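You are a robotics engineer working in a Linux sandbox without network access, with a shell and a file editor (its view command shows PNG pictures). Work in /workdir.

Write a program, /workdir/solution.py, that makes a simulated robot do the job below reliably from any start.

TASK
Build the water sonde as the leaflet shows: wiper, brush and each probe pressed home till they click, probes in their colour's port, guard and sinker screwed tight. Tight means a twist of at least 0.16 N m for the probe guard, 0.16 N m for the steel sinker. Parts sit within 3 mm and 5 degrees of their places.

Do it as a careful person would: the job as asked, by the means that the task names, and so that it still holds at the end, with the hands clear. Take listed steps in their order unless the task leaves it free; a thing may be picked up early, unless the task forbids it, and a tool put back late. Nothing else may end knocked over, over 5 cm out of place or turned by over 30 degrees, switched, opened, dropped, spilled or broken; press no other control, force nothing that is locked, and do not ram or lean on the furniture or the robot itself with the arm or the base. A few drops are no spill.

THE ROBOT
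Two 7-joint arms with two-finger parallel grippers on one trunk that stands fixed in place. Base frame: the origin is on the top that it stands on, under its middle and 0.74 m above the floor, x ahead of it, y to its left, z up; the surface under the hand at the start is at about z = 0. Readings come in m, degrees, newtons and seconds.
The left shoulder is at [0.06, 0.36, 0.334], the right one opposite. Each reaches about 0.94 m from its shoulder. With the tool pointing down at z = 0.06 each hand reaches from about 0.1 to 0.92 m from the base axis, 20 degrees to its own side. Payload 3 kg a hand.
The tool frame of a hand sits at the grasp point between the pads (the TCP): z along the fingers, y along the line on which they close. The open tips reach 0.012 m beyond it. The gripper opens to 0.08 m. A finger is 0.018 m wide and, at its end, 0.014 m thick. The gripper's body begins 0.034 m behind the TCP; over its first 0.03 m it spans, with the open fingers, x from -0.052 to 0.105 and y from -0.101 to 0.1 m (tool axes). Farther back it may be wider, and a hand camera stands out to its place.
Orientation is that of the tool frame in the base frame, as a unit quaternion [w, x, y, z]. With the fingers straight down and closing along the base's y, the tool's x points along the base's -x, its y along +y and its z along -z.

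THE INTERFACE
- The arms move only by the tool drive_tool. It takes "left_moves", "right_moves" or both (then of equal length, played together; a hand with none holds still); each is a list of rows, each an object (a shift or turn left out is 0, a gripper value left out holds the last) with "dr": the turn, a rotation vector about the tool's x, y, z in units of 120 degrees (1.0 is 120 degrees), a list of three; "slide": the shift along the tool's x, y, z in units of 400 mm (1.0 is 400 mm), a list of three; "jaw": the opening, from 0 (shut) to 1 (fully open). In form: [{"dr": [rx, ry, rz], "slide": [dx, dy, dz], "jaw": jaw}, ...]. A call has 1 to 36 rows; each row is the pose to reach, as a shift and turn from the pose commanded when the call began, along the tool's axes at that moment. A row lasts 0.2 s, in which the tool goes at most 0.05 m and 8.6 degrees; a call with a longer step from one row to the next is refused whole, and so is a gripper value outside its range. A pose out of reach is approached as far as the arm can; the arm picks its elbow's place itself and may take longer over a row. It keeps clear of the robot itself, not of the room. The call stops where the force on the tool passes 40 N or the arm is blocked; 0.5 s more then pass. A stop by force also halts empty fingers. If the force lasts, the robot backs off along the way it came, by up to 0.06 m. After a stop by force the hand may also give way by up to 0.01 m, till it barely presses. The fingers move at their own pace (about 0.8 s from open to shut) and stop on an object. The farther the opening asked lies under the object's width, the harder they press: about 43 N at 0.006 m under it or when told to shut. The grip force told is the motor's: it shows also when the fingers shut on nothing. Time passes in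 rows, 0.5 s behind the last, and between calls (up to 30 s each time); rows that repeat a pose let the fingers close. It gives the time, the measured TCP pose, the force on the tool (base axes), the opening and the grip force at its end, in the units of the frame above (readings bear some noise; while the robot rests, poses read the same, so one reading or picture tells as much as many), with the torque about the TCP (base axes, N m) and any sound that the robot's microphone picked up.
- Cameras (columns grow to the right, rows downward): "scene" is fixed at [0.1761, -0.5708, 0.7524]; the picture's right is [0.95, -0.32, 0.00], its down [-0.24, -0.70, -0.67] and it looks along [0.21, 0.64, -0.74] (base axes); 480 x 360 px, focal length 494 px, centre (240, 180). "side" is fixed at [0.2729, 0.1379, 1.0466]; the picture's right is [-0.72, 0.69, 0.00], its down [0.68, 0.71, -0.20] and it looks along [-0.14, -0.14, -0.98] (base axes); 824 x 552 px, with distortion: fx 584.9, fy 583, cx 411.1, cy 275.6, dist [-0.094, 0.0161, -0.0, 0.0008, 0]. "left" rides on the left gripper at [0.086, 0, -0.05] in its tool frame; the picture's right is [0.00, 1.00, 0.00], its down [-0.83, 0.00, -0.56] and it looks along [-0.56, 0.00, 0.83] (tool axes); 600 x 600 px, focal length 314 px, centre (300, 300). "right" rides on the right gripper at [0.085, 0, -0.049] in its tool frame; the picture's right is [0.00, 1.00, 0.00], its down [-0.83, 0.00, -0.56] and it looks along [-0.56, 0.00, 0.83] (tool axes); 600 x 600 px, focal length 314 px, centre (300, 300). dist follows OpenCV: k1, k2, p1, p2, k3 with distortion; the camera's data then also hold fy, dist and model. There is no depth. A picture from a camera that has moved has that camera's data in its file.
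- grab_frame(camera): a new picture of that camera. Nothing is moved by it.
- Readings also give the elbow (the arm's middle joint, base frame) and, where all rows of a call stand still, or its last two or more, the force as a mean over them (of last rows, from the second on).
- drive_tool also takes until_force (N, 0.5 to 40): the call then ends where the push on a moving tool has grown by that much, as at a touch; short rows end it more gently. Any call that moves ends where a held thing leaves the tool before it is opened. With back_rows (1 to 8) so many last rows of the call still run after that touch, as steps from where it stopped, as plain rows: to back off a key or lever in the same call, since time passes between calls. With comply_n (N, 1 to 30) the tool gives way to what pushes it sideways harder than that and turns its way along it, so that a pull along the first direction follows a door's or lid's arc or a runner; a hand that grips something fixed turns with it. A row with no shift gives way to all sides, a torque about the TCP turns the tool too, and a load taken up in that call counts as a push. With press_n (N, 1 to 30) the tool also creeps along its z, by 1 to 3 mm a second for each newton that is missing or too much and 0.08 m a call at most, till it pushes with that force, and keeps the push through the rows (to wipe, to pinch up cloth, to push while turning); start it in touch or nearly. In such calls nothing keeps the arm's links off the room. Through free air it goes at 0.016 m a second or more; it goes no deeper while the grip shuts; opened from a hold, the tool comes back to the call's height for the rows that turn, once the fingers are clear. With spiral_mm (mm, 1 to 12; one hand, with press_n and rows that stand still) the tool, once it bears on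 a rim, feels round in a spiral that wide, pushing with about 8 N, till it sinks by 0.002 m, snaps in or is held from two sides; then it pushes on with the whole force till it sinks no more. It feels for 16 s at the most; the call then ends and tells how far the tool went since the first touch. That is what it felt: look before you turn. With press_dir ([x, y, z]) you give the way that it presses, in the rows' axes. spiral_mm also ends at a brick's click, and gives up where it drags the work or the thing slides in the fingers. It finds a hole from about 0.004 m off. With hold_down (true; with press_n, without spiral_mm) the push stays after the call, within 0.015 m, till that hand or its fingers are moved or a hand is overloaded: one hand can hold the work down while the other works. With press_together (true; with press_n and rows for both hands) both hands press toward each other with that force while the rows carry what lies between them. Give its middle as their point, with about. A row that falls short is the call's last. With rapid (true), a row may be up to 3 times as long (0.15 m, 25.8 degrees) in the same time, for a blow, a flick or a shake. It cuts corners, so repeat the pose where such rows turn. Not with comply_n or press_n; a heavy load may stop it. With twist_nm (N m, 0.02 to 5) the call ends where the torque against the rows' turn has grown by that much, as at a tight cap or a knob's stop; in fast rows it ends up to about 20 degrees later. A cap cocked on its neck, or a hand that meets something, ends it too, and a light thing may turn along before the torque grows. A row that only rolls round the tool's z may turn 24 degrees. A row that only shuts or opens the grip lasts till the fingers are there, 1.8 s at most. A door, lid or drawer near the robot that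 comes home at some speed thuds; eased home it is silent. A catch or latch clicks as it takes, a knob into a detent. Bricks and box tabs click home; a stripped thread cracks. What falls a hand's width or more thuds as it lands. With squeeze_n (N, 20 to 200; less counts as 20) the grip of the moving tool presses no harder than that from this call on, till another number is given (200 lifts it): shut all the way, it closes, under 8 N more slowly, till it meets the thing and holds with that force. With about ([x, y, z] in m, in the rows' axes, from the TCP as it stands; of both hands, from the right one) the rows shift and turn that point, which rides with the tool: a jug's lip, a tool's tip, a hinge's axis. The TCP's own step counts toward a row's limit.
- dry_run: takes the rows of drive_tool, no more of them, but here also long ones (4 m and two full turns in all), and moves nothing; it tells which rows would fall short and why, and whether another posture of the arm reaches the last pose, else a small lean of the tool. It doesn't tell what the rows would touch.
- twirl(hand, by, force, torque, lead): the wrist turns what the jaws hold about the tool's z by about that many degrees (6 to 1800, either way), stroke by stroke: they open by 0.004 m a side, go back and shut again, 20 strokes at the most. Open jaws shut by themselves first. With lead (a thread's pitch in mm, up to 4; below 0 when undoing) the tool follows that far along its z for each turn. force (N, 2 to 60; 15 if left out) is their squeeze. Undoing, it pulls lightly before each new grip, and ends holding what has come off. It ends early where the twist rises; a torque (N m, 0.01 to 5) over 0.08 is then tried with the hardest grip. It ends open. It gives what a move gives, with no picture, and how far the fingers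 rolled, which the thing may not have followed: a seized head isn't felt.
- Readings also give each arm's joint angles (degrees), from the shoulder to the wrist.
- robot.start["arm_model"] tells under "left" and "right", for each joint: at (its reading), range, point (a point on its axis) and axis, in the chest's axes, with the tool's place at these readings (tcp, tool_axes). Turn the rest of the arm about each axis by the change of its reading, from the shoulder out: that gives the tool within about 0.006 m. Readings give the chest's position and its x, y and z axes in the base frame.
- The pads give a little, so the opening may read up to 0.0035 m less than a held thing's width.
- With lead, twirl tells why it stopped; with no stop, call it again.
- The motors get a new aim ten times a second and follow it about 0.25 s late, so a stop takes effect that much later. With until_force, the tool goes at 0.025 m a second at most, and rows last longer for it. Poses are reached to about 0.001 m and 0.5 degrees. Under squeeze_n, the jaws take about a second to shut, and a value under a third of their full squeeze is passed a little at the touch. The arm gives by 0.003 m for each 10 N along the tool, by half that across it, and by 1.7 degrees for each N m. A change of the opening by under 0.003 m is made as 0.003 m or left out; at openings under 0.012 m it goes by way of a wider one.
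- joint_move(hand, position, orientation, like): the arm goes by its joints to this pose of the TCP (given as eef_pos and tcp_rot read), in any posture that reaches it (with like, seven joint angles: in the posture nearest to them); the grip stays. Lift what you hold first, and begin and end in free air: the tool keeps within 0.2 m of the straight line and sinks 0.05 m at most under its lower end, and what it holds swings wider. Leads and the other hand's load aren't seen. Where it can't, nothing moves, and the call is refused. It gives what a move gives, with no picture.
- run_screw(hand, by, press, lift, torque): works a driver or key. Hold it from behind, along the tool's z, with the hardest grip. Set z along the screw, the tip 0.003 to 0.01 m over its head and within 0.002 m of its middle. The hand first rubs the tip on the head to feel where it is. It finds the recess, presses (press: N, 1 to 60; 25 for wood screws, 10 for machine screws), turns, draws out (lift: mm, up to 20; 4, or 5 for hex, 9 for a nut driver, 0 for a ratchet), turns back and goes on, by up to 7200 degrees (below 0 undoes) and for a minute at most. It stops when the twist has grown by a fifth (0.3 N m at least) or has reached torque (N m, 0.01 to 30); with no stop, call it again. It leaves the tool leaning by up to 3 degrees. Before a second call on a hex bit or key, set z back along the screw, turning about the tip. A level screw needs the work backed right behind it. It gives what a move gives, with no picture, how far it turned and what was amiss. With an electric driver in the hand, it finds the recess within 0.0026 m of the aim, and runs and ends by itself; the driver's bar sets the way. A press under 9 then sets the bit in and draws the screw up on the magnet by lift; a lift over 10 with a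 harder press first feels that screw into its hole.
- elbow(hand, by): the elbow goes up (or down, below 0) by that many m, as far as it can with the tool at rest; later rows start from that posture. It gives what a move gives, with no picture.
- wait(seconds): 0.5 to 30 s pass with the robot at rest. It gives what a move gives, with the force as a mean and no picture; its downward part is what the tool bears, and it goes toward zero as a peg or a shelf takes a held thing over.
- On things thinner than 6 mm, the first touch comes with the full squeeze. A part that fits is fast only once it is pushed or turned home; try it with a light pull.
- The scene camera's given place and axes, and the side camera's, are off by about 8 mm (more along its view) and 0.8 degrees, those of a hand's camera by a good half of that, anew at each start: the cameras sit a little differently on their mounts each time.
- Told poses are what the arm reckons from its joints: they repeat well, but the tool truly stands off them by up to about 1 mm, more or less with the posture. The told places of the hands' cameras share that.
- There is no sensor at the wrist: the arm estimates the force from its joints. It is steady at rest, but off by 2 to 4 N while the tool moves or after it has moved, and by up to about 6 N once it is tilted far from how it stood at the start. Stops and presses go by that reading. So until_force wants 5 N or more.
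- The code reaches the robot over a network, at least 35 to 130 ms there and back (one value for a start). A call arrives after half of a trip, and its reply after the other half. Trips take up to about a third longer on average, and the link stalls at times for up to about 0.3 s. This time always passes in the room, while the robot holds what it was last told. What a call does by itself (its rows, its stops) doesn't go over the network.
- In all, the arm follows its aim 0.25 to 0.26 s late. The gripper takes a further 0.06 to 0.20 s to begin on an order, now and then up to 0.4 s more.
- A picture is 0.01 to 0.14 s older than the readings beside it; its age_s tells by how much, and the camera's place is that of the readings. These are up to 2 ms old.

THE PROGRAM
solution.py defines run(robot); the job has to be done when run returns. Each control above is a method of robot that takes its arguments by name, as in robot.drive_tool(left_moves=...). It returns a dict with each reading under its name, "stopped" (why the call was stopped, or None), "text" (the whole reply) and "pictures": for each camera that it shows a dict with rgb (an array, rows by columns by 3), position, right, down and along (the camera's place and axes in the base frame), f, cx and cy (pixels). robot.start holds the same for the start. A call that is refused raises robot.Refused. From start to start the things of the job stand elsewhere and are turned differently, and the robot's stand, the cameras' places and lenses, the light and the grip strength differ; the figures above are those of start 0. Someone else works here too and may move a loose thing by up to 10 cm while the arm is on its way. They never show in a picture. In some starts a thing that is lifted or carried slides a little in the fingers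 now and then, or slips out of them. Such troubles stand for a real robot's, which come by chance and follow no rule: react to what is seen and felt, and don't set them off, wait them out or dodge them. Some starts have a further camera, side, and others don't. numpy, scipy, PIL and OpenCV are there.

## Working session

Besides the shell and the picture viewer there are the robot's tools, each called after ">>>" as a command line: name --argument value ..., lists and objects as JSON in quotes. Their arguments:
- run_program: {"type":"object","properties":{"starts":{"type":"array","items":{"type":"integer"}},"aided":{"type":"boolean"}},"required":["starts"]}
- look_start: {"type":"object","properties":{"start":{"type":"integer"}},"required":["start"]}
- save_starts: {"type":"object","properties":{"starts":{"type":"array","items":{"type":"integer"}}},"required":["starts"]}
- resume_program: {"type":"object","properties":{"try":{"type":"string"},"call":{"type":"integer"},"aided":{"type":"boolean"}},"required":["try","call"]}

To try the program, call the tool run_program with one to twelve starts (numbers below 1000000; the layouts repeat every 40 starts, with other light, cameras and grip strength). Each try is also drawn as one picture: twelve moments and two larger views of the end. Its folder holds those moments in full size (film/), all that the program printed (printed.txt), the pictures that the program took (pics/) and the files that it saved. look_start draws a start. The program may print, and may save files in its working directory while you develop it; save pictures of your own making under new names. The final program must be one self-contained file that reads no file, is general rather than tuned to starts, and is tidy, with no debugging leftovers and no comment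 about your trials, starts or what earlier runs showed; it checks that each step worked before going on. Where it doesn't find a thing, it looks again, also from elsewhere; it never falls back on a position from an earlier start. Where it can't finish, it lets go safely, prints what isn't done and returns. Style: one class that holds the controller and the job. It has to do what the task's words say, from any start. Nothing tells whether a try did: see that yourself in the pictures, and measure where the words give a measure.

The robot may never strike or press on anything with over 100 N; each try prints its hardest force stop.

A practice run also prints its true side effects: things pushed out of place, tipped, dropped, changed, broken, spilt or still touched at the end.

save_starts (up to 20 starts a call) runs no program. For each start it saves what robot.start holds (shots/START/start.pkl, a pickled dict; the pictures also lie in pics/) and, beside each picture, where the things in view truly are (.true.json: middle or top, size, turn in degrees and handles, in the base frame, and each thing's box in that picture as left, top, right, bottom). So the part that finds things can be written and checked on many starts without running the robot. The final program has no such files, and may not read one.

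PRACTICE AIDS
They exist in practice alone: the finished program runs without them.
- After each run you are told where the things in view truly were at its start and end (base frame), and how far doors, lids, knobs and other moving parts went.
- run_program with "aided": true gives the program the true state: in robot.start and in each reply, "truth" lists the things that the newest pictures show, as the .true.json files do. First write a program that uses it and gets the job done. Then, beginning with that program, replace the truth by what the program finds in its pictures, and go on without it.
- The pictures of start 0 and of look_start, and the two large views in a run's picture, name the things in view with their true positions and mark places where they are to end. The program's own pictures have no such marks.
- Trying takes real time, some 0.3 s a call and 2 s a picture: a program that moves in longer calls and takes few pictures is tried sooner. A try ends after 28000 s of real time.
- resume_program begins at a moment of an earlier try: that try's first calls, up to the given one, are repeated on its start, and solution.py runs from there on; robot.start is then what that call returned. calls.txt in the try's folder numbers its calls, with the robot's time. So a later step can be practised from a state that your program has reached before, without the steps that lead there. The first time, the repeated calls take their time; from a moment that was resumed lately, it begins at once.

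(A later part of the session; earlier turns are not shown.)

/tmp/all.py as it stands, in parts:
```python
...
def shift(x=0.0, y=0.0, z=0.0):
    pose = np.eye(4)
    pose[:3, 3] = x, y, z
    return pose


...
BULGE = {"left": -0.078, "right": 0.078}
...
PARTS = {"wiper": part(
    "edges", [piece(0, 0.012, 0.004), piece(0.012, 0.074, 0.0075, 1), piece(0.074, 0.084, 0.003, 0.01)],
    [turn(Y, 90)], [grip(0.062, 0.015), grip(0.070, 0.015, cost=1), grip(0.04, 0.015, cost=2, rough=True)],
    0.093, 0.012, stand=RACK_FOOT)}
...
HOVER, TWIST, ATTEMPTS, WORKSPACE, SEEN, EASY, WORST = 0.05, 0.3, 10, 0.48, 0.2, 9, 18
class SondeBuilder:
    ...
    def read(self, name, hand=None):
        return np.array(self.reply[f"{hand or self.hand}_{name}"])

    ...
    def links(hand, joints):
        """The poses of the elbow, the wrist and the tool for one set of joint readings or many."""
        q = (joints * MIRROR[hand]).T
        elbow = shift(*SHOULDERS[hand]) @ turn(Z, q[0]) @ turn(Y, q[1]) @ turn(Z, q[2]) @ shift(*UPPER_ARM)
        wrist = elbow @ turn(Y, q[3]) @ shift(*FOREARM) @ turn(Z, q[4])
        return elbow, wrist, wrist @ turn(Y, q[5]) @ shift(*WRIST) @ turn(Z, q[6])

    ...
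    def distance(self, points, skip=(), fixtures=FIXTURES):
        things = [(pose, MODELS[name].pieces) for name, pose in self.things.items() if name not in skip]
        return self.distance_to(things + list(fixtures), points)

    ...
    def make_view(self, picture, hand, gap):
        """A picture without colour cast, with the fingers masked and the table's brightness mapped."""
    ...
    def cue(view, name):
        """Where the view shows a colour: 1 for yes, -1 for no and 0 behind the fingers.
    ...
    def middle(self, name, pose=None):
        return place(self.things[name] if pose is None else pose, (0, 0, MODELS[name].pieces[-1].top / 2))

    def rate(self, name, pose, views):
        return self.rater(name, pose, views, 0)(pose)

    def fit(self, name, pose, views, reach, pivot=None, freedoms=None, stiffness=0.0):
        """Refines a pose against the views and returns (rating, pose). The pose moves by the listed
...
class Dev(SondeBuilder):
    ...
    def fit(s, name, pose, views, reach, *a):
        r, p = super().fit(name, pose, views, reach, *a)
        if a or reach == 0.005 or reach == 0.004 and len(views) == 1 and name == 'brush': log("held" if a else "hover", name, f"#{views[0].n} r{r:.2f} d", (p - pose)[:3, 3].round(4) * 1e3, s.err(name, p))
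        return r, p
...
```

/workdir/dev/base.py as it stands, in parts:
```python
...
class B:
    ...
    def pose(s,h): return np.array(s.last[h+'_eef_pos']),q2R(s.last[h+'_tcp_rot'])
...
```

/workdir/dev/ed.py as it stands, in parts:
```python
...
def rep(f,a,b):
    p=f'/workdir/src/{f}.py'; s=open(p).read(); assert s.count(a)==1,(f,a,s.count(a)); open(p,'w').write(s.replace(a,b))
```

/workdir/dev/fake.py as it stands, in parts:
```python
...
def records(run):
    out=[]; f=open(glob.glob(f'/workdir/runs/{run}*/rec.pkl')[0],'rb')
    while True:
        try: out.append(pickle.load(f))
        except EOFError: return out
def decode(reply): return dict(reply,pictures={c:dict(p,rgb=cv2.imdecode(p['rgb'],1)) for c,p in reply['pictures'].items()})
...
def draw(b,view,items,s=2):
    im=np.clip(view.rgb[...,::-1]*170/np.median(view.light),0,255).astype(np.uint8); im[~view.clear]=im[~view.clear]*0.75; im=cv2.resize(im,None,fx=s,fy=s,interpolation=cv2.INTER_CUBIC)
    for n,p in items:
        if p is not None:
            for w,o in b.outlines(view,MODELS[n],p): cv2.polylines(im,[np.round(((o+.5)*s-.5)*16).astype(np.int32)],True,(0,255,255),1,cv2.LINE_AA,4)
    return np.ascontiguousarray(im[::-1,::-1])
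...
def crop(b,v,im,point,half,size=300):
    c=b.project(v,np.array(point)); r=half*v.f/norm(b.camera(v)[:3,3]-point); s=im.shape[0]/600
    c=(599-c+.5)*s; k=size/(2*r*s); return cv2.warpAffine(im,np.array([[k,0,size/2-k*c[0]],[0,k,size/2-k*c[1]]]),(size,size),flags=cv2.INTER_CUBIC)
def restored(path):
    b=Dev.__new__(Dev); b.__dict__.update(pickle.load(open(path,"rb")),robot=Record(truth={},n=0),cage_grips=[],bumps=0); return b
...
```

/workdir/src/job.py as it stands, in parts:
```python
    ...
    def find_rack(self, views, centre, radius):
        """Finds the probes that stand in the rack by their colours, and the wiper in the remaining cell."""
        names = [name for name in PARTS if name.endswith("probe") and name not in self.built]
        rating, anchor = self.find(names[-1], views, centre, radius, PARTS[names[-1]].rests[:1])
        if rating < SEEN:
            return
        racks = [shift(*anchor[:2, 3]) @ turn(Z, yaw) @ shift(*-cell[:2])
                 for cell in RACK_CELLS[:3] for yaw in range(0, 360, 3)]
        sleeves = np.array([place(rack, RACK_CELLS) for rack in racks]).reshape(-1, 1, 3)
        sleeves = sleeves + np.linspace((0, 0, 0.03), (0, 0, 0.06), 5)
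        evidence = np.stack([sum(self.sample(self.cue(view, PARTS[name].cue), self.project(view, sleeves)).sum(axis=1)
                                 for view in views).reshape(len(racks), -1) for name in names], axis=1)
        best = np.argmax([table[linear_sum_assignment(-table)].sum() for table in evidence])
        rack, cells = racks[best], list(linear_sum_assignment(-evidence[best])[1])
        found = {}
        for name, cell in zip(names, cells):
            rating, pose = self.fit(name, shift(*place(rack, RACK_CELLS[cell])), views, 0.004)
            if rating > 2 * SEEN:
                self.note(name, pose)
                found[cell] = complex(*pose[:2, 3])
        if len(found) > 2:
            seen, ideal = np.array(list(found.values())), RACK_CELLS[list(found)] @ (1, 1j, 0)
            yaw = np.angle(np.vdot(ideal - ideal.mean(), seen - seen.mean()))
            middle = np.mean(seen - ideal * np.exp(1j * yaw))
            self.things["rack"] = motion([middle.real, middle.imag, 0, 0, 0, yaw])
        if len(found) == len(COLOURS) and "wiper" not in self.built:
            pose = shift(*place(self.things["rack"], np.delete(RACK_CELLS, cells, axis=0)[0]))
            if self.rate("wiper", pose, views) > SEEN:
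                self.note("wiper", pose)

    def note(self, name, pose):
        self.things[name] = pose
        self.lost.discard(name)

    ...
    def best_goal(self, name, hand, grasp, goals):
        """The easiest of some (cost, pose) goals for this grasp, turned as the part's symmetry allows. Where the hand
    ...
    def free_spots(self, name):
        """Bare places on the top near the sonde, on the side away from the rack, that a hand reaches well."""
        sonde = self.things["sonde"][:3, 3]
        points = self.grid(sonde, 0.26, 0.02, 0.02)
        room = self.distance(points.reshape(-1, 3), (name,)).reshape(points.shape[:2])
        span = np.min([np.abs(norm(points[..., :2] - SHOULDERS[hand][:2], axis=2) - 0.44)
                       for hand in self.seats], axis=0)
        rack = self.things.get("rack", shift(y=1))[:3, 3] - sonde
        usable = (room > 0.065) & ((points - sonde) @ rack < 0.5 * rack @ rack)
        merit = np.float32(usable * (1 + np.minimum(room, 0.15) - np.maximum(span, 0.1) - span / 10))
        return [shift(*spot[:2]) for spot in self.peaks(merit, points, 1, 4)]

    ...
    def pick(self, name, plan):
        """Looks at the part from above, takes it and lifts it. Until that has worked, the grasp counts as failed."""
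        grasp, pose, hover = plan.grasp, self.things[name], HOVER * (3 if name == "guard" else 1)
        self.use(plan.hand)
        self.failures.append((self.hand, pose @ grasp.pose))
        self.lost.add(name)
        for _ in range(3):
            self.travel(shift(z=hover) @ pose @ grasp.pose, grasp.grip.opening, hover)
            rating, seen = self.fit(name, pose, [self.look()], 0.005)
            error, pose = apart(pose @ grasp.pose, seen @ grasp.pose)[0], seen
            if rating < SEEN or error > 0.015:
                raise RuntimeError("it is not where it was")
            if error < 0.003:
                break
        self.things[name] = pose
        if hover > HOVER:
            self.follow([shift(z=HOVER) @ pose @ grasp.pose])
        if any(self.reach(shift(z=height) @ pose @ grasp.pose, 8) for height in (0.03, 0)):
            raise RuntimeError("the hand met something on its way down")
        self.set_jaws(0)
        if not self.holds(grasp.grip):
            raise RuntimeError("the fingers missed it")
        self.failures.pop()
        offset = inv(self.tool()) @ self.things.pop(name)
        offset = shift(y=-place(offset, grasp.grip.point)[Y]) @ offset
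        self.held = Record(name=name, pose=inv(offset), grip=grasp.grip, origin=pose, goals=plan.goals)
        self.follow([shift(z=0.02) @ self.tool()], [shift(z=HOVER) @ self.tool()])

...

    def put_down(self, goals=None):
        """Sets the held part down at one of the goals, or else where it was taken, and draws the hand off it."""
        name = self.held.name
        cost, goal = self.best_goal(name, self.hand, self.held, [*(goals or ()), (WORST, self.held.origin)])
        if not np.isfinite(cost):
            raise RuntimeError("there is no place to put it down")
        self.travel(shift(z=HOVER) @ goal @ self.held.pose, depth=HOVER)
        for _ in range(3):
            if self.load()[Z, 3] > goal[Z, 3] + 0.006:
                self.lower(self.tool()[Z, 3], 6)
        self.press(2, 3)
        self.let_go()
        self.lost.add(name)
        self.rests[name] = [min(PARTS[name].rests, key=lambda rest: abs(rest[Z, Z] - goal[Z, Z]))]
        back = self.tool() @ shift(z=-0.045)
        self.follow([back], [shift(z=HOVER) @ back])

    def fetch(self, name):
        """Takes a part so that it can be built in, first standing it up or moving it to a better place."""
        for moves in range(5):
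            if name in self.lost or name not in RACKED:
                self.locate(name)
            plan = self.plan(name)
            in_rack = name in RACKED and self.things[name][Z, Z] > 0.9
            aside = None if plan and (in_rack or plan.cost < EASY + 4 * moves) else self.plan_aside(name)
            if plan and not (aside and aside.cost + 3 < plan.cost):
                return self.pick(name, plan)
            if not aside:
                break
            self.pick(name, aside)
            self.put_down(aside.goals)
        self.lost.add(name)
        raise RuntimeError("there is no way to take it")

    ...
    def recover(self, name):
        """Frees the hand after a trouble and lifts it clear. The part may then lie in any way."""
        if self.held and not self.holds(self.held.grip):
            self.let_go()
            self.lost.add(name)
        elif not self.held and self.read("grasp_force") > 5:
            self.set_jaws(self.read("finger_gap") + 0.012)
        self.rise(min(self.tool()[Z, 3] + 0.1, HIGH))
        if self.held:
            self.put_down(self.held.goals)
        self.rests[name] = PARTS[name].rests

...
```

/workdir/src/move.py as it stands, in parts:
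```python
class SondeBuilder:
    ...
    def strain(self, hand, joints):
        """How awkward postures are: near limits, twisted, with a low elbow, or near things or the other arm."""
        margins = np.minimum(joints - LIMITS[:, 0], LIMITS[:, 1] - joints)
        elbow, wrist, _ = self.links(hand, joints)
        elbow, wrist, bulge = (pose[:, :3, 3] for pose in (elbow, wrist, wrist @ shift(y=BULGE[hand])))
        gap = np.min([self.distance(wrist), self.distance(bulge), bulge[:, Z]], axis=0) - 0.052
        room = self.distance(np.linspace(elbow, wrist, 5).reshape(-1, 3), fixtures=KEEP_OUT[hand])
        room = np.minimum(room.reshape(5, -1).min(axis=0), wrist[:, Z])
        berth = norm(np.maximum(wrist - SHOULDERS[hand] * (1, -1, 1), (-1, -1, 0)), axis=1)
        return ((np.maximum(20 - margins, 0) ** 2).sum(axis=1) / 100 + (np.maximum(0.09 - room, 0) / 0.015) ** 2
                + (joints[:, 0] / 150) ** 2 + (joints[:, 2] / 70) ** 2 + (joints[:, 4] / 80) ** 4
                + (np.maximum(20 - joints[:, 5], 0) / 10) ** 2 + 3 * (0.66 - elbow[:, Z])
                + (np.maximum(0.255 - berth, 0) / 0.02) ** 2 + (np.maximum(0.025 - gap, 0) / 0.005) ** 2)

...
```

```bash
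cd /workdir; ls runs | sed 's/_.*//' | uniq -c | tr '\n' ' '; echo; cat dev/sl.py; cat dev/t8.py; cat dev/pl.py; cat dev/fake.py; cat dev/sv.py; cat dev/ed.py; ls runs/038_start204
```

```text
      1 002       1 004       1 005       1 006       1 007       1 008       1 009       1 010       1 011       1 012       1 013       1 014       4 015       2 016       3 017       1 018       1 019       1 020       1 021       3 022       1 023       1 024      10 025       1 026       1 027       1 028       1 029       1 030       1 031      12 032      12 033       1 034       1 035       1 036      12 037       4 038       1 039 
from fake import *
# slides and drops of held parts, from the truth
INV={v:k for k,v in TRUE.items()}
for d in sorted(glob.glob(f'/workdir/runs/{sys.argv[1]}*')):
    run=d.split('/')[-1]; rec=records(run); base={}; prev=None; out=[]
    for n,(name,kw,r) in enumerate(rec):
        if isinstance(r,str) or name not in('drive_tool','joint_move','elbow'): continue
        h=kw.get('hand') or ('left' if 'left_moves' in kw else 'right'); b=SondeBuilder.__new__(SondeBuilder); b.reply=r; T=b.tool(h)
        P={INV[t['name']]:t for t in r.get('truth') or [] if t['name'] in INV}
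        if r[h+'_grasp_force']>10:
            if not base:
                c=[(norm(np.array(t['centre'])-T[:3,3]),k) for k,t in P.items()]
                if c and min(c)[0]<0.07: k=min(c)[1]; base=dict(k=k,p=place(inv(T),P[k]['centre']),t=r['time'],z=T[2,3])
            elif base['k'] in P and not base.get('gone'):
                p=place(inv(T),P[base['k']]['centre']); dd=p-base['p']; t=P[base['k']]
                if norm(dd)>0.0028:
                    out.append(f"#{n} {base['k']} {name[:1]}{len(kw.get(h+'_moves',''))}{[k for k in kw if k in('press_n','until_force','twist_nm')] or ''} dt{r['time']-base['t']:.1f} z{prev:.2f}>{T[2,3]:.2f} d{(dd*1e3).round().astype(int)} gap{r[h+'_finger_gap']} at{t['centre']} tilt{t['tilt']} {r.get('heard') or ''}"); base['p']=p; base['gone']=norm(dd)>0.03
        else: base={}
        prev=T[2,3]
    print(run); print('\n'.join('   '+o for o in out))
from pl import *
import fake
fake.LOG=open('/dev/null','w')
# lying probes at random places in the true layouts
rng=np.random.default_rng(int(sys.argv[1]))
for k in range(int(sys.argv[2])):
    s=rng.integers(40); b=setup(s); n=RACKED[rng.integers(6)] if len(sys.argv)<4 else sys.argv[3]; start=b.things[n][:3,3]
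    for o in PARTS:
        if o==n: break
        b.things[o]=b.home(o,list(b.seats)[0]); b.built.append(o)
    rest=PARTS[n].rests[rng.integers(1,len(PARTS[n].rests))]; b.things.pop(n)
    while True:
        c=start+rng.uniform(0,1)*(b.things['sonde'][:3,3]-start)+rng.normal(0,0.06,3); p=shift(*c[:2])@turn(Z,rng.uniform(0,360))@rest
        p=shift(z=b.ground(c[None])[0])@p if n in RACKED else p
        if b.distance(place(shift(z=0.001)@p,corners_of(PARTS[n].pieces))).min()>0 and p[Z,3]<0.04+0.1*(n=='guard') and c[0]>0.05: break
    b.things[n]=p; t0=time.time(); room=b.distance(place(p,corners_of(PARTS[n].pieces))+[0,0,0.002],(n,)).min()
    print(s,n,b.middle(n).round(3),round(p[Z,Z],1),round(bearing(p[:2,Z])),f'room {room:.3f}',steps(b,n),f'{time.time()-t0:.0f}s',flush=True)
from fake import *
L=pickle.load(open('layouts.pkl','rb'))
def setup(s):
    d=pickle.load(open(f'/workdir/shots/{s}/start.pkl','rb')); b=SondeBuilder(Record(start=d,Refused=Refused)); b.hand='right'
    c=L[s]['sonde']; c=(0.24,-0.04) if c[0]<0.26 else (0.29,round(c[1]*20)/20); S=shift(*c); b.things['sonde']=S
    b.seats={h:S for h in SHOULDERS if norm(S[:2,3]-SHOULDERS[h][:2])<0.7}
    b.ports={k:turn(Z,a+180)@shift(-PORT_CIRCLE) for k,a in{'red':-108,'yellow':-36,'green':36,'blue':180,'purple':108}.items()}
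    T={t['name']:t for t in L[s]['things'] if t['name']!='leaflet' or abs(t['centre'][1]-c[1])<0.3}
    w=T['wiper motor']; rack=shift(*w['centre'][:2])@turn(Z,w['yaw'])@shift(-0.05,0.025); b.things['rack']=rack
    for n,cell in zip(RACKED,((.05,-.025),(-.05,-.025),(.05,.025),(0,-.025),(0,.025),(-.05,.025))): b.things[n]=shift(*place(rack,(*cell,RACK_FOOT)))
    if 'leaflet' in T: t=T['leaflet']; b.things['easel']=shift(*t['centre'][:2])@turn(Z,t['yaw']+90)@shift(0.098)
    else: b.things['easel']=shift(0.70,c[1])
    b.things['leaflet']=b.things['easel']@shift(-0.195)@MODELS['leaflet'].rests[0]
    t=T['wiper brush']; b.things['brush']=shift(*t['centre'][:2])@turn(Z,t['yaw'])
    t=T['probe guard']; b.things['guard']=true_guard(dict(t,yaw=t['yaw']+7.6)); b.things['sinker']=shift(*T['steel sinker']['centre'][:2])
    return b
ROLL=0
def tag(p): return f"{p.hand[0]}{'w' if p.grasp.grip.width==0.068 else 'x' if p.grasp.grip.rough else ''}{p.grasp.tilt or ''}{'~' if p.grasp.cost>p.grasp.grip.cost+abs(p.grasp.tilt)/12+0.5 else ''}:{p.cost:.0f}"
def steps(b,n):
    txt=''
    for k in range(5):
        if n=='guard': b.cage_roll=lambda *a:ROLL; b.cage_grips=b.grips_on_cage([])
        p=b.plan(n)
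        q=None if p and (n in RACKED and b.things[n][Z,Z]>.9 or p.cost<EASY+4*k) else b.plan_aside(n)
        if p and not(q and q.cost+3<p.cost): b.hand=p.hand; return txt+tag(p)
        if not q: return txt+'FAIL'
        b.hand=q.hand; g=b.best_goal(n,q.hand,q.grasp,q.goals)[1]; r=PARTS[n].rests[int(g[Z,Z]<.9)]
        b.things[n]=min((shift(*b.middle(n,g)[:2])@turn(Z,y)@r for y in range(0,360,5)),key=lambda p:norm((p-g)[:3,X if n=='brush' else Z])); txt+=tag(q)+f"{'S' if g[Z,Z]>.9 else 'L'}>"
    return txt+'LOOP'
def sim(s,names=PARTS):
    b=setup(s); out=[]; t0=time.time()
    for n in PARTS:
        txt=steps(b,n) if n in names else ''
        b.things[n]=b.home(n,b.hand); b.built.append(n); out.append(txt)
    print(s,' '.join(out),f'{time.time()-t0:.0f}s',flush=True)
if __name__=='__main__':
    for s in map(int,sys.argv[1:]): sim(s,DELIVERED)
import sys,pickle,glob,time,json
src=''.join(open(f'/workdir/{f}.py').read() for f in('src/head','src/move','src/see','src/job','dev/harness'))
open('/tmp/all.py','w').write(src); exec(compile(src,'/tmp/all.py','exec'))
class Refused(Exception): pass
def records(run):
    out=[]; f=open(glob.glob(f'/workdir/runs/{run}*/rec.pkl')[0],'rb')
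    while True:
        try: out.append(pickle.load(f))
        except EOFError: return out
def decode(reply): return dict(reply,pictures={c:dict(p,rgb=cv2.imdecode(p['rgb'],1)) for c,p in reply['pictures'].items()})
class Replay:
    """Plays back a recorded try; stops where the program leaves the record."""
    def __init__(s,run,upto=10**9):
        s.rec=records(run); s.start=decode(s.rec[0][2]); s.Refused=Refused; s.n=0; s.truth={}; s.upto=upto
    def __getattr__(s,name):
        def call(**kw):
            s.n+=1
            if s.n>=len(s.rec) or s.n>s.upto or s.rec[s.n][0]!=name: raise EOFError(s.n)
            r=s.rec[s.n][2]
            if isinstance(r,str): raise Refused(r)
            for t in r.get('truth') or []: s.truth[t['name']]=t
            return decode(r)
        return call
def draw(b,view,items,s=2):
    im=np.clip(view.rgb[...,::-1]*170/np.median(view.light),0,255).astype(np.uint8); im[~view.clear]=im[~view.clear]*0.75; im=cv2.resize(im,None,fx=s,fy=s,interpolation=cv2.INTER_CUBIC)
    for n,p in items:
        if p is not None:
            for w,o in b.outlines(view,MODELS[n],p): cv2.polylines(im,[np.round(((o+.5)*s-.5)*16).astype(np.int32)],True,(0,255,255),1,cv2.LINE_AA,4)
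    return np.ascontiguousarray(im[::-1,::-1])
def allviews(run,b=None):
    """Every picture of a try as a view, with the call number and the truth at that time."""
    rec=records(run); b=b or Dev(Record(start=decode(rec[0][2]),Refused=Refused,truth={},n=0)); last=rec[0][2]; V=[]
    for n,(name,kw,r) in enumerate(rec):
        if isinstance(r,str): continue
        if 'left_finger_gap' in r: last=r
        if name=='grab_frame':
            h=kw['camera']; v=b.make_view(decode(r)['pictures'][h],h,last[h+'_finger_gap']); v.n=n; v.truth={t['name']:t for t in r.get('truth') or []}; V.append(v)
    return b,V
def surveyed(run):
    """Replays the calibration of a try and returns the builder and all views."""
    class D(Dev):
        def find_leaflet(s,views): raise EOFError
    global LOG
    LOG=open('/dev/null','w'); b=D(Replay(run))
    try: b.survey()
    except EOFError: pass
    b.__class__=Dev; LOG=None
    return allviews(run,b)
def true_guard(t): return shift(*t['centre'][:2],0.0425)@turn(Z,t['yaw']-90)@turn(Y,90)@shift(z=-0.0655)
def crop(b,v,im,point,half,size=300):
    c=b.project(v,np.array(point)); r=half*v.f/norm(b.camera(v)[:3,3]-point); s=im.shape[0]/600
    c=(599-c+.5)*s; k=size/(2*r*s); return cv2.warpAffine(im,np.array([[k,0,size/2-k*c[0]],[0,k,size/2-k*c[1]]]),(size,size),flags=cv2.INTER_CUBIC)
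def restored(path):
    b=Dev.__new__(Dev); b.__dict__.update(pickle.load(open(path,"rb")),robot=Record(truth={},n=0),cage_grips=[],bumps=0); return b
def drops(run):
    """The practice drops of a try, each with its builder and views."""
    path=glob.glob(f'/workdir/runs/{run}*/drops.pkl')[0]; D=pickle.load(open(path,'rb')); rec=records(run); out=[]
    for d in D:
        b=Dev.__new__(Dev); b.__dict__.update(pickle.loads(d['state']),robot=Record(truth={TRUE[d['name']]:d['truth']},n=0),refused=[]); d=Record(**d); d.b=b; d.run=run
        def view(n):
            h=rec[n][1]['camera']; v=b.make_view(decode(rec[n][2])['pictures'][h],h,0.08); v.n=n; return v
        d.far=[view(n) for n in d.far]; d.near=[view(n) for n in d.near]; d.c=np.array(d.truth['centre'])
        if d.c[2]>0: out.append(d)
    return out
from fake import *
import fake,os,re
# offline check of the survey's perception on recorded tries
for d in sorted(sum((glob.glob(f'/workdir/runs/{a}*') for a in sys.argv[1:]),[])):
    S=sorted(glob.glob(d+'/state_*.pkl'),key=lambda p:int(re.findall(r'\d+',p)[-1]))
    if not S: continue
    N=int(re.findall(r'\d+',S[0])[-1]); b=restored(S[0]); run=d.split('/')[-1]; rec=records(run); fake.LOG=open('/dev/null','w'); V=[]
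    for n,(name,kw,r) in enumerate(rec[:N+1]):
        if isinstance(r,str): continue
        for t in r.get('truth') or []: b.robot.truth[t['name']]=t
        if name=='grab_frame' and kw['camera'] in b.seats:
            v=b.make_view(decode(r)['pictures'][kw['camera']],kw['camera'],0.08); v.n=n
            if v.tool[2,3]>0.4: V.append(v)
    b.things={'sonde':b.things['sonde']}; b.lost=set(PARTS); b.rests={n:[m.rests[DELIVERED.get(n,0)]] for n,m in PARTS.items()}; c=b.things['sonde'][:3,3]
    b.find_leaflet(V); b.find_rack(V,c,WORKSPACE)
    for n in DELIVERED: b.recognise(n,V,c,WORKSPACE)
    e=lambda n: norm(b.middle(n)-b.robot.truth[TRUE[n]]['centre'])*1e3 if n in b.things and TRUE[n] in b.robot.truth else -1
    print(run,b.lost or '',' '.join(f"{n[:2]}{e(n):.1f}" for n in PARTS),flush=True)
def sub(f,a,b):
    s=open(f'/workdir/src/{f}.py').read(); assert s.count(a)==1,(f,s.count(a),a); open(f'/workdir/src/{f}.py','w').write(s.replace(a,b))
def between(f,a,b,new):
    s=open(f'/workdir/src/{f}.py').read(); i=s.index(a); j=s.index(b,i); open(f'/workdir/src/{f}.py','w').write(s[:i]+new+s[j:])
def rep(f,a,b):
    p=f'/workdir/src/{f}.py'; s=open(p).read(); assert s.count(a)==1,(f,a,s.count(a)); open(p,'w').write(s.replace(a,b))
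calls.txt
film
film.png
log.txt
pics
printed.txt
rec.pkl
solution.py
state_106.pkl
state_124.pkl
state_141.pkl
state_161.pkl
state_56.pkl
state_72.pkl
state_89.pkl
```

```bash
cd /workdir; for r in 025 032 033 038; do /tmp/py sl.py $r 2>&1 | grep -B1 "^   " | grep -v "^--" | cut -c1-170; done | head -90; cat runs/037_start212/printed.txt | head -30
```

```text
025_start41
   #133 blue probe d2 dt1.3 z0.07>0.12 d[-1  0 51] gap0.0 at[0.211, 0.154, 0.047] tilt0 
   #272 guard d9 dt3.0 z0.09>0.39 d[-343    7   67] gap0.0 at[0.322, -0.18, 0.068] tilt122 thud
025_start42
   #109 green probe d21 dt5.0 z0.12>0.20 d[-17 -17 162] gap0.0 at[0.316, -0.022, 0.014] tilt79 thud
025_start46
   #128 blue probe d2 dt1.2 z0.07>0.12 d[ 1  1 51] gap0.0 at[0.324, 0.13, 0.047] tilt0 
025_start47
   #113 green probe d2 dt1.1 z0.07>0.12 d[ 1  0 50] gap0.0 at[0.152, 0.031, 0.047] tilt0 
025_start50
   #295 sinker d16 dt3.2 z0.07>0.20 d[ 13 -54 185] gap0.0 at[0.165, -0.169, 0.011] tilt180 
025_start51
   #118 green probe d8['press_n'] dt15.0 z0.16>0.15 d[-3  1  0] gap0.0137 at[0.314, 0.018, 0.13] tilt3 snap
   #219 guard d22 dt4.4 z0.09>0.17 d[-90 -50 111] gap0.0 at[0.348, -0.079, 0.062] tilt156 thud
032_start100
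   #149 purple probe d2 dt1.0 z0.07>0.12 d[-1  0 50] gap0.0 at[0.341, 0.178, 0.047] tilt0 
   #208 brush d22 dt6.2 z0.06>0.22 d[1 0 3] gap0.0137 at[0.292, -0.099, 0.208] tilt0 
032_start103
   #248 brush d12['twist_nm'] dt5.0 z0.22>0.22 d[-2  2 -1] gap0.0314 at[0.241, -0.049, 0.176] tilt1 
   #253 brush d12['twist_nm'] dt3.4 z0.22>0.21 d[-2  2 -1] gap0.0314 at[0.241, -0.049, 0.176] tilt1 
   #258 brush d10['twist_nm'] dt2.5 z0.21>0.21 d[-3  1 -1] gap0.0314 at[0.241, -0.049, 0.176] tilt1 
032_start104
   #262 guard d14['until_force'] dt13.5 z0.05>0.05 d[ 4 -1 -3] gap0.013 at[0.489, -0.258, 0.073] tilt6 
032_start109
   #267 guard d22 dt6.3 z0.09>0.17 d[3 2 0] gap0.0313 at[0.418, -0.321, 0.131] tilt36 
   #301 brush d12['twist_nm'] dt2.9 z0.22>0.22 d[-3  0 -2] gap0.0313 at[0.291, -0.1, 0.176] tilt1 
   #306 brush d12['twist_nm'] dt2.9 z0.22>0.22 d[-3 -1 -1] gap0.0309 at[0.291, -0.1, 0.176] tilt1 
   #311 brush d12['twist_nm'] dt3.7 z0.22>0.21 d[-4  0 -1] gap0.0313 at[0.291, -0.1, 0.176] tilt1 
   #316 brush d10['twist_nm'] dt2.9 z0.21>0.21 d[-3 -2 -1] gap0.0311 at[0.291, -0.1, 0.176] tilt1 
032_start111
   #183 brush d19 dt10.5 z0.45>0.22 d[ 0 -1  4] gap0.0671 at[0.292, 0.002, 0.207] tilt0 
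   #275 guard d12 dt3.0 z0.17>0.30 d[-63 106 208] gap0.0 at[0.436, -0.016, 0.043] tilt90 
033_start112
   #267 brush d13['twist_nm'] dt3.6 z0.22>0.22 d[ 2 -1 -1] gap0.0311 at[0.291, 0.0, 0.176] tilt1 
   #282 brush d8['twist_nm'] dt2.5 z0.21>0.21 d[ 2  2 -1] gap0.0311 at[0.291, 0.0, 0.176] tilt1 
033_start114
   #274 brush d13['twist_nm'] dt3.2 z0.22>0.22 d[ 0  3 -1] gap0.0314 at[0.29, -0.001, 0.176] tilt0 
033_start115
   #286 guard d14 dt5.3 z0.17>0.33 d[0 0 5] gap0.031 at[0.292, 0.001, 0.27] tilt0 
033_start117
   #256 brush d8['twist_nm'] dt2.2 z0.22>0.21 d[-3  1 -1] gap0.0312 at[0.29, 0.001, 0.176] tilt1 
033_start127
   #270 brush d7['twist_nm'] dt2.2 z0.22>0.21 d[ 3  0 -1] gap0.0312 at[0.291, -0.099, 0.176] tilt1 
033_start129
   #250 purple probe d16['until_force'] dt5.0 z0.06>0.02 d[ -2  -1 -10] gap0.0124 at[0.291, -0.809, 0.007] tilt90 
   #377 guard j0 dt9.5 z0.45>0.45 d[-6  0  3] gap0.0313 at[0.415, -0.593, 0.397] tilt5 
033_start134
   #266 guard d4['press_n'] dt22.0 z0.22>0.22 d[ 3 -1  1] gap0.0314 at[0.29, -0.55, 0.165] tilt0 
038_start200
   #260 brush d8['twist_nm'] dt2.2 z0.21>0.21 d[ 2 -2 -1] gap0.0313 at[0.29, 0.001, 0.176] tilt1 
038_start204
   #288 brush d17 dt4.8 z0.07>0.27 d[224 -81 210] gap0.0 at[0.377, -0.18, 0.008] tilt180 thud
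038_start211
   #254 guard d2 dt1.1 z0.12>0.17 d[14 39 38] gap0.0 at[0.315, -0.203, 0.078] tilt28 
   #301 brush d13['twist_nm'] dt3.2 z0.22>0.22 d[ 5 -3 -2] gap0.0315 at[0.294, 0.0, 0.176] tilt3 
   #306 brush d13['twist_nm'] dt5.1 z0.22>0.22 d[ 5 -1 -1] gap0.031 at[0.294, 0.0, 0.176] tilt3 
   #311 brush d13['twist_nm'] dt4.8 z0.21>0.21 d[ 5 -1 -1] gap0.0312 at[0.294, 0.0, 0.176] tilt3 
   #316 brush d8['twist_nm'] dt3.0 z0.21>0.21 d[ 6  5 -1] gap0.0312 at[0.294, 0.0, 0.176] tilt3 
   #317 brush d28['twist_nm'] dt8.7 z0.21>0.21 d[ 0 -5 -1] gap0.0312 at[0.294, 0.0, 0.176] tilt3 
Trouble with the red probe: it did not click home
Trouble with the red probe: there is no way to take it
Trouble with the red probe: there is no way to take it
Trouble with the red probe: there is no way to take it
Trouble with the red probe: there is no way to take it
Trouble with the red probe: there is no way to take it
Trouble with the red probe: there is no way to take it
Trouble with the red probe: there is no way to take it
Trouble with the red probe: there is no way to take it
Trouble with the red probe: there is no way to take it
Stopped (red probe: there is no way to take it). Not built in: red probe, yellow probe, green probe, blue probe, purple probe, brush, guard, sinker
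```

```bash
cd /workdir; /tmp/py sv.py 033_start127; grep -n "find\|note" runs/033_start127/log.txt | head -20
```

```text
033_start127 {'wiper', 'yellow probe'} wi-1.0 re1.0 ye-1.0 gr0.9 bl0.2 pu0.6 br0.3 gu1.3 si0.3
25:find purple probe [5, 8, 30, 33, 36] r0.66 err[-0.2 0.6 0.0] yaw 0.0 true -67.0 tilt 0
26:note red probe [0.132 0.078 0.01 ] err[-1.0 0.0 0.0] yaw 0.0 true -67.0 tilt 0
27:note yellow probe [0.2172 0.0048 0.01  ] err[0.2 -0.2 0.0] yaw 0.0 true -67.0 tilt 0
28:note green probe [0.1511 0.0319 0.01  ] err[-0.9 -0.1 0.0] yaw 0.0 true -67.0 tilt 0
29:note blue probe [0.1981 0.0508 0.01  ] err[0.1 -0.2 0.0] yaw 0.0 true -67.0 tilt 0
30:note purple probe [0.1785 0.0974 0.01  ] err[-0.5 0.4 0.0] yaw 0.0 true -67.0 tilt 0
31:note wiper [ 0.1708 -0.0143  0.01  ] err[-0.2 -0.3 0.0] yaw 0.0 true -67.0 tilt 0
32:find guard [5, 8, 30, 33, 36] r0.76 err[0.4 -0.9 -0.9] yaw 179.6 true -99.0 tilt 90
33:note guard [ 0.4789 -0.3944  0.0421] err[0.4 -0.9 -0.9] yaw 179.6 true -99.0 tilt 90
34:find brush [5, 8, 30, 33, 36] r0.80 err[-0.2 -0.1 -0.3] yaw 80.8 true 81.0 tilt 0
35:note brush [0.3328 0.0879 0.    ] err[-0.2 -0.1 -0.3] yaw 80.8 true 81.0 tilt 0
36:find sinker [5, 8, 30, 33, 36] r0.69 err[-0.2 0.2 0.0] yaw 0.0 true 120.0 tilt 0
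37:note sinker [ 0.1988 -0.1698  0.    ] err[-0.2 0.2 0.0] yaw 0.0 true 120.0 tilt 0
56:note wiper [ 0.2892 -0.1007  0.0925] err[-0.7 -0.5 -0.5] yaw -72.2 true -142.0 tilt 0
74:note red probe [ 0.2804 -0.1287  0.0928] err[-0.7 -0.6 -0.2] yaw -0.0 true -71.0 tilt 1
93:note yellow probe [ 0.3135 -0.1179  0.0928] err[0.5 -0.8 -0.2] yaw -153.1 true 140.0 tilt 0
117:note green probe [ 0.3151 -0.0824  0.093 ] err[1.0 0.5 0.0] yaw -161.7 true 128.0 tilt 0
140:note blue probe [ 0.2604 -0.1005  0.0928] err[-0.4 -0.3 -0.2] yaw -135.0 true 154.0 tilt 1
164:note purple probe [ 0.2821 -0.0723  0.0928] err[1.1 -0.4 -0.2] yaw 126.1 true 55.0 tilt 0
170:find brush [178, 181] r0.83 err[0.7 -0.4 -0.3] yaw 81.1 true 81.0 tilt 0
```

```bash
cd /workdir; cat > /tmp/a.py <<'E'
from fake import *
import fake
run='033_start127'
S=sorted(glob.glob(f'/workdir/runs/{run}/state_*.pkl'),key=lambda p:int(p.split('_')[-1][:-4]))
b=restored(S[0]); rec=records(run); V=[]
for n in [5,8,30,33,36]:
    h=rec[n][1]['camera']; v=b.make_view(decode(rec[n][2])['pictures'][h],h,0.08); v.n=n; V.append(v)
th=dict(b.things); b.things={'sonde':th['sonde']}
ims=[]
for name in ['yellow probe','green probe','purple probe']:
    p=th[name]; print(name,[round(b.rate(name,p,[v]),2) for v in V], b.rate(name,p,V), b.fit(name,p,V,0.004)[0])
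p=th['yellow probe']
row=[crop(b,v,draw(b,v,[('yellow probe',p)]),b.middle('yellow probe',p),0.08,250) for v in V]
row2=[crop(b,v,np.ascontiguousarray(cv2.resize(np.dstack([np.uint8((b.cue(v,'yellow')+1)*127)]*3),None,fx=2,fy=2)[::-1,::-1]),b.middle('yellow probe',p),0.08,250) for v in V]
cv2.imwrite('/tmp/a.png',np.vstack([np.hstack(row),np.hstack(row2)]))
E
/tmp/py /tmp/a.py
```

```text
yellow probe [np.float32(0.76), np.float32(0.0), 0.0, np.float32(0.8), np.float32(0.0)] 0.38914472 0.38935816287994385
green probe [np.float32(0.55), np.float32(0.43), 0.0, np.float32(0.68), np.float32(0.33)] 0.49631876 0.49765563011169434
purple probe [np.float32(0.65), np.float32(0.67), 0.0, np.float32(0.73), np.float32(0.6)] 0.6596892 0.6628910899162292
```

View /tmp/a.png

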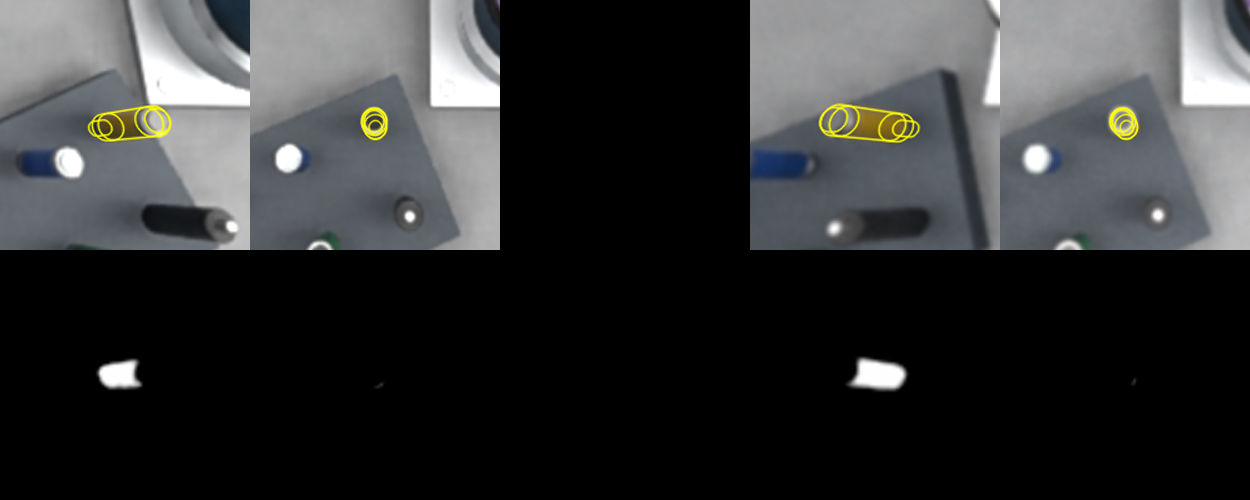

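```bash
cd /workdir; cp -r src /tmp/src_037; cat > /tmp/e.py <<'E'
from ed import *
rep('job',"""            if rating > 2 * SEEN:
                self.note(name, pose)
                found[cell]""","""            if rating > 1.5 * SEEN:
                self.note(name, pose)
                found[cell]""")
# E
rep('move',"""        elbow, wrist, _ = self.links(hand, joints)
        elbow, wrist, bulge = (pose[:, :3, 3] for pose in (elbow, wrist, wrist @ shift(y=BULGE[hand])))
        gap = np.min([self.distance(wrist), self.distance(bulge), bulge[:, Z]], axis=0) - 0.052
""","""        elbow, wrist, tool = self.links(hand, joints)
        humps = [wrist, wrist @ shift(y=BULGE[hand])] + [tool @ shift(z=-back) for back in (0.16, 0.25)]
        elbow, wrist, humps = elbow[:, :3, 3], wrist[:, :3, 3], np.vstack(humps)[:, :3, 3]
        gap = np.minimum(self.distance(humps), humps[:, Z]).reshape(4, -1).min(axis=0) - 0.052
""")
# D
rep('job',"""        usable = (room > 0.065) & ((points - sonde) @ rack < 0.5 * rack @ rack)""",
"""        usable = (room > 0.065) & ((points - sonde) @ rack < 0.5 * rack @ rack) & (points[..., X] > 0.18)""")
rep('job',"""    def put_down(self, goals=None):
        \"\"\"Sets the held part down at one of the goals, or else where it was taken, and draws the hand off it.\"\"\"
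        name = self.held.name
        cost, goal = self.best_goal(name, self.hand, self.held, [*(goals or ()), (WORST, self.held.origin)])
        if not np.isfinite(cost):
            raise RuntimeError("there is no place to put it down")
""","""    def put_down(self):
        \"\"\"Sets the held part down at one of its goals, or else where it was taken, and draws the hand off it.
        Each spot is tried once.\"\"\"
        name, goals = self.held.name, self.held.goals or []
        cost, goal = self.best_goal(name, self.hand, self.held, [*goals, (WORST, self.held.origin)])
        if not np.isfinite(cost):
            raise RuntimeError("there is no place to put it down")
        self.held.goals = [other for other in goals if norm(self.middle(name, other[1]) - self.middle(name, goal)) > 0.03]
""")
s=open('/workdir/src/job.py').read()
s=s.replace("self.put_down(aside.goals)","self.put_down()").replace("self.put_down(self.held.goals)","self.put_down()")
open('/workdir/src/job.py','w').write(s)
# C
rep('job',"""            if rating < SEEN or error > 0.015:
                raise RuntimeError("it is not where it was")
            if error < 0.003:
                break
        self.things[name] = pose
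""","""            if rating < SEEN or error > 0.015:
                if len(self.failures) > 1:
                    self.rests[name] = PARTS[name].rests
                raise RuntimeError("it is not where it was")
            if error < 0.003:
                break
        self.things[name], self.rests[name] = pose, PARTS[name].rests
""")
rep('job',"""        \"\"\"Frees the hand after a trouble and lifts it clear. The part may then lie in any way.\"\"\"""","""        \"\"\"Frees the hand after a trouble and lifts it clear.\"\"\"""")
rep('job',"""            self.put_down()
        self.rests[name] = PARTS[name].rests
""","""            self.put_down()
""")
rep('job',"""        \"\"\"Looks at the part from above, takes it and lifts it. Until that has worked, the grasp counts as failed.\"\"\"""",
"""        \"\"\"Looks at the part from above, takes it and lifts it. Until that has worked, the grasp counts as failed.
        From the first touch until it is set down, the part may come to lie in any way.\"\"\"""")
E
/tmp/py /tmp/e.py; grep -n "put_down" src/*.py dev/*.py | head -20; cat /tmp/pl.txt | head -45
```

```text
src/job.py:352:    def put_down(self):
src/job.py:384:            self.put_down()
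src/job.py:504:            self.put_down()
src/job.py:538:                self.put_down()
0       l:5 l45:5S>l:2 l12:10 15s
1       lw12:7 r35:8S>r:1 l:4 10s
2       rw12:6 rx55:10S>l:2 l12:4 10s
3       r:5 r45:5S>l:2 l:2 7s
4       l:5 l35~:8S>l:3 l:3 6s
5       rw:6 l80:11S>l:3 l:2 7s
6       r-12:6 r45~:9S>l:2 r:10 13s
7       r:5 l67~:10S>l:1 l:3 7s
8       l:5 lx92:6L>r35:6S>l:2 l:4 13s
9       rw-25:7 r35:6S>r:4 r12:4 8s
10       r:5 r67:7S>r:2 l:4 7s
11       lw:8 r67:9S>r:1 r:2 7s
12       r:5 r55:6S>l:3 l12:3 7s
13       r:6 lx92:5L>l35:4S>l:1 r-12:8 12s
14       rw-25:7 r35:4S>r:4 r-12:4 7s
15       r:5 r45~:8S>r:1 r:3 9s
16       l:6 r35:4S>l:2 l:3 5s
17       r:5 l80:10S>l:3 l:3 6s
18       lw:7 l80:9S>l:3 l:2 7s
19       rw12:6 lx92:7L>r35:5S>l:2 l:2 14s
20       l:5 r80:9S>r:2 l25:6 12s
21       r:4 rx45:9S>l:2 l:3 11s
22       rx12:14S>rw:6 r35:5S>l:2 l:3 19s
23       rw:6 rx45:10S>r:1 r-12:3 10s
24       r:4 rx-80:11S>r:1 l25:7 10s
25       l:5 l45~:9S>l:2 l:2 7s
26       rw:6 l35:6S>l:1 l:2 6s
27       l:5 r35:6S>r:2 l:3 10s
28       r:5 l45:6S>l:1 l:3 5s
29       rx:10S>rw12:6 lx92:7L>r35:5S>r:2 l:4 19s
30       rw-12:6 r67:7S>l:2 l25:5 7s
31       rw:6 l80:5L>r35:5S>l:2 l:3 13s
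32       r:5 l35~:7S>l:1 l:2 7s
33       rw12:6 lx-92:7L>r35:5S>r:2 r12:3 14s
34       l:5 l35:6S>l:1 l:3 8s
35       r:5 lx92:7L>r35:4S>r:2 r:3 12s
36       lw:7 r35:4S>l:2 l:3 6s
37       r:5 rx55:9S>r:1 l:3 9s
38       l:7 lx-35:8S>l:4 l12:3 14s
39       l:6 r35:4S>l:2 l:3 8s
```

```bash
cd /workdir; ls runs/037_start212/film runs/036*/film | head -40; ls runs/037_start212/pics | tail -5; ls runs/036*/pics | tail -8; ls -d runs/036* runs/039*
```

```text
runs/036_start106/film:
00_0s.png
01_12s.png
02_23s.png
03_45s.png
04_56s.png
05_70s.png
06_86s.png
07_99s.png
08_113s.png
09_137s.png
10_155s.png
11_166s.png

runs/037_start212/film:
00_0s.png
01_18s.png
02_46s.png
03_65s.png
04_92s.png
05_118s.png
06_141s.png
07_176s.png
08_206s.png
09_247s.png
10_303s.png
11_337s.png
266_right.png
269_right.json
269_right.png
272_right.json
272_right.png
112_right.json
112_right.png
124_left.json
124_left.png
127_left.json
127_left.png
135_right.json
135_right.png
runs/036_start106
runs/039_start204
```

```bash
cd /workdir; python - <<'E'
import cv2,numpy as np
f=['runs/037_start212/pics/266_right.png','runs/037_start212/pics/272_right.png','runs/036_start106/pics/127_left.png','runs/036_start106/pics/135_right.png']
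im=[cv2.imread(x)[::-1,::-1] for x in f]
cv2.imwrite('/tmp/a.png',np.vstack([np.hstack(im[:2]),np.hstack(im[2:])]))
E
```

```text
(no output)
```

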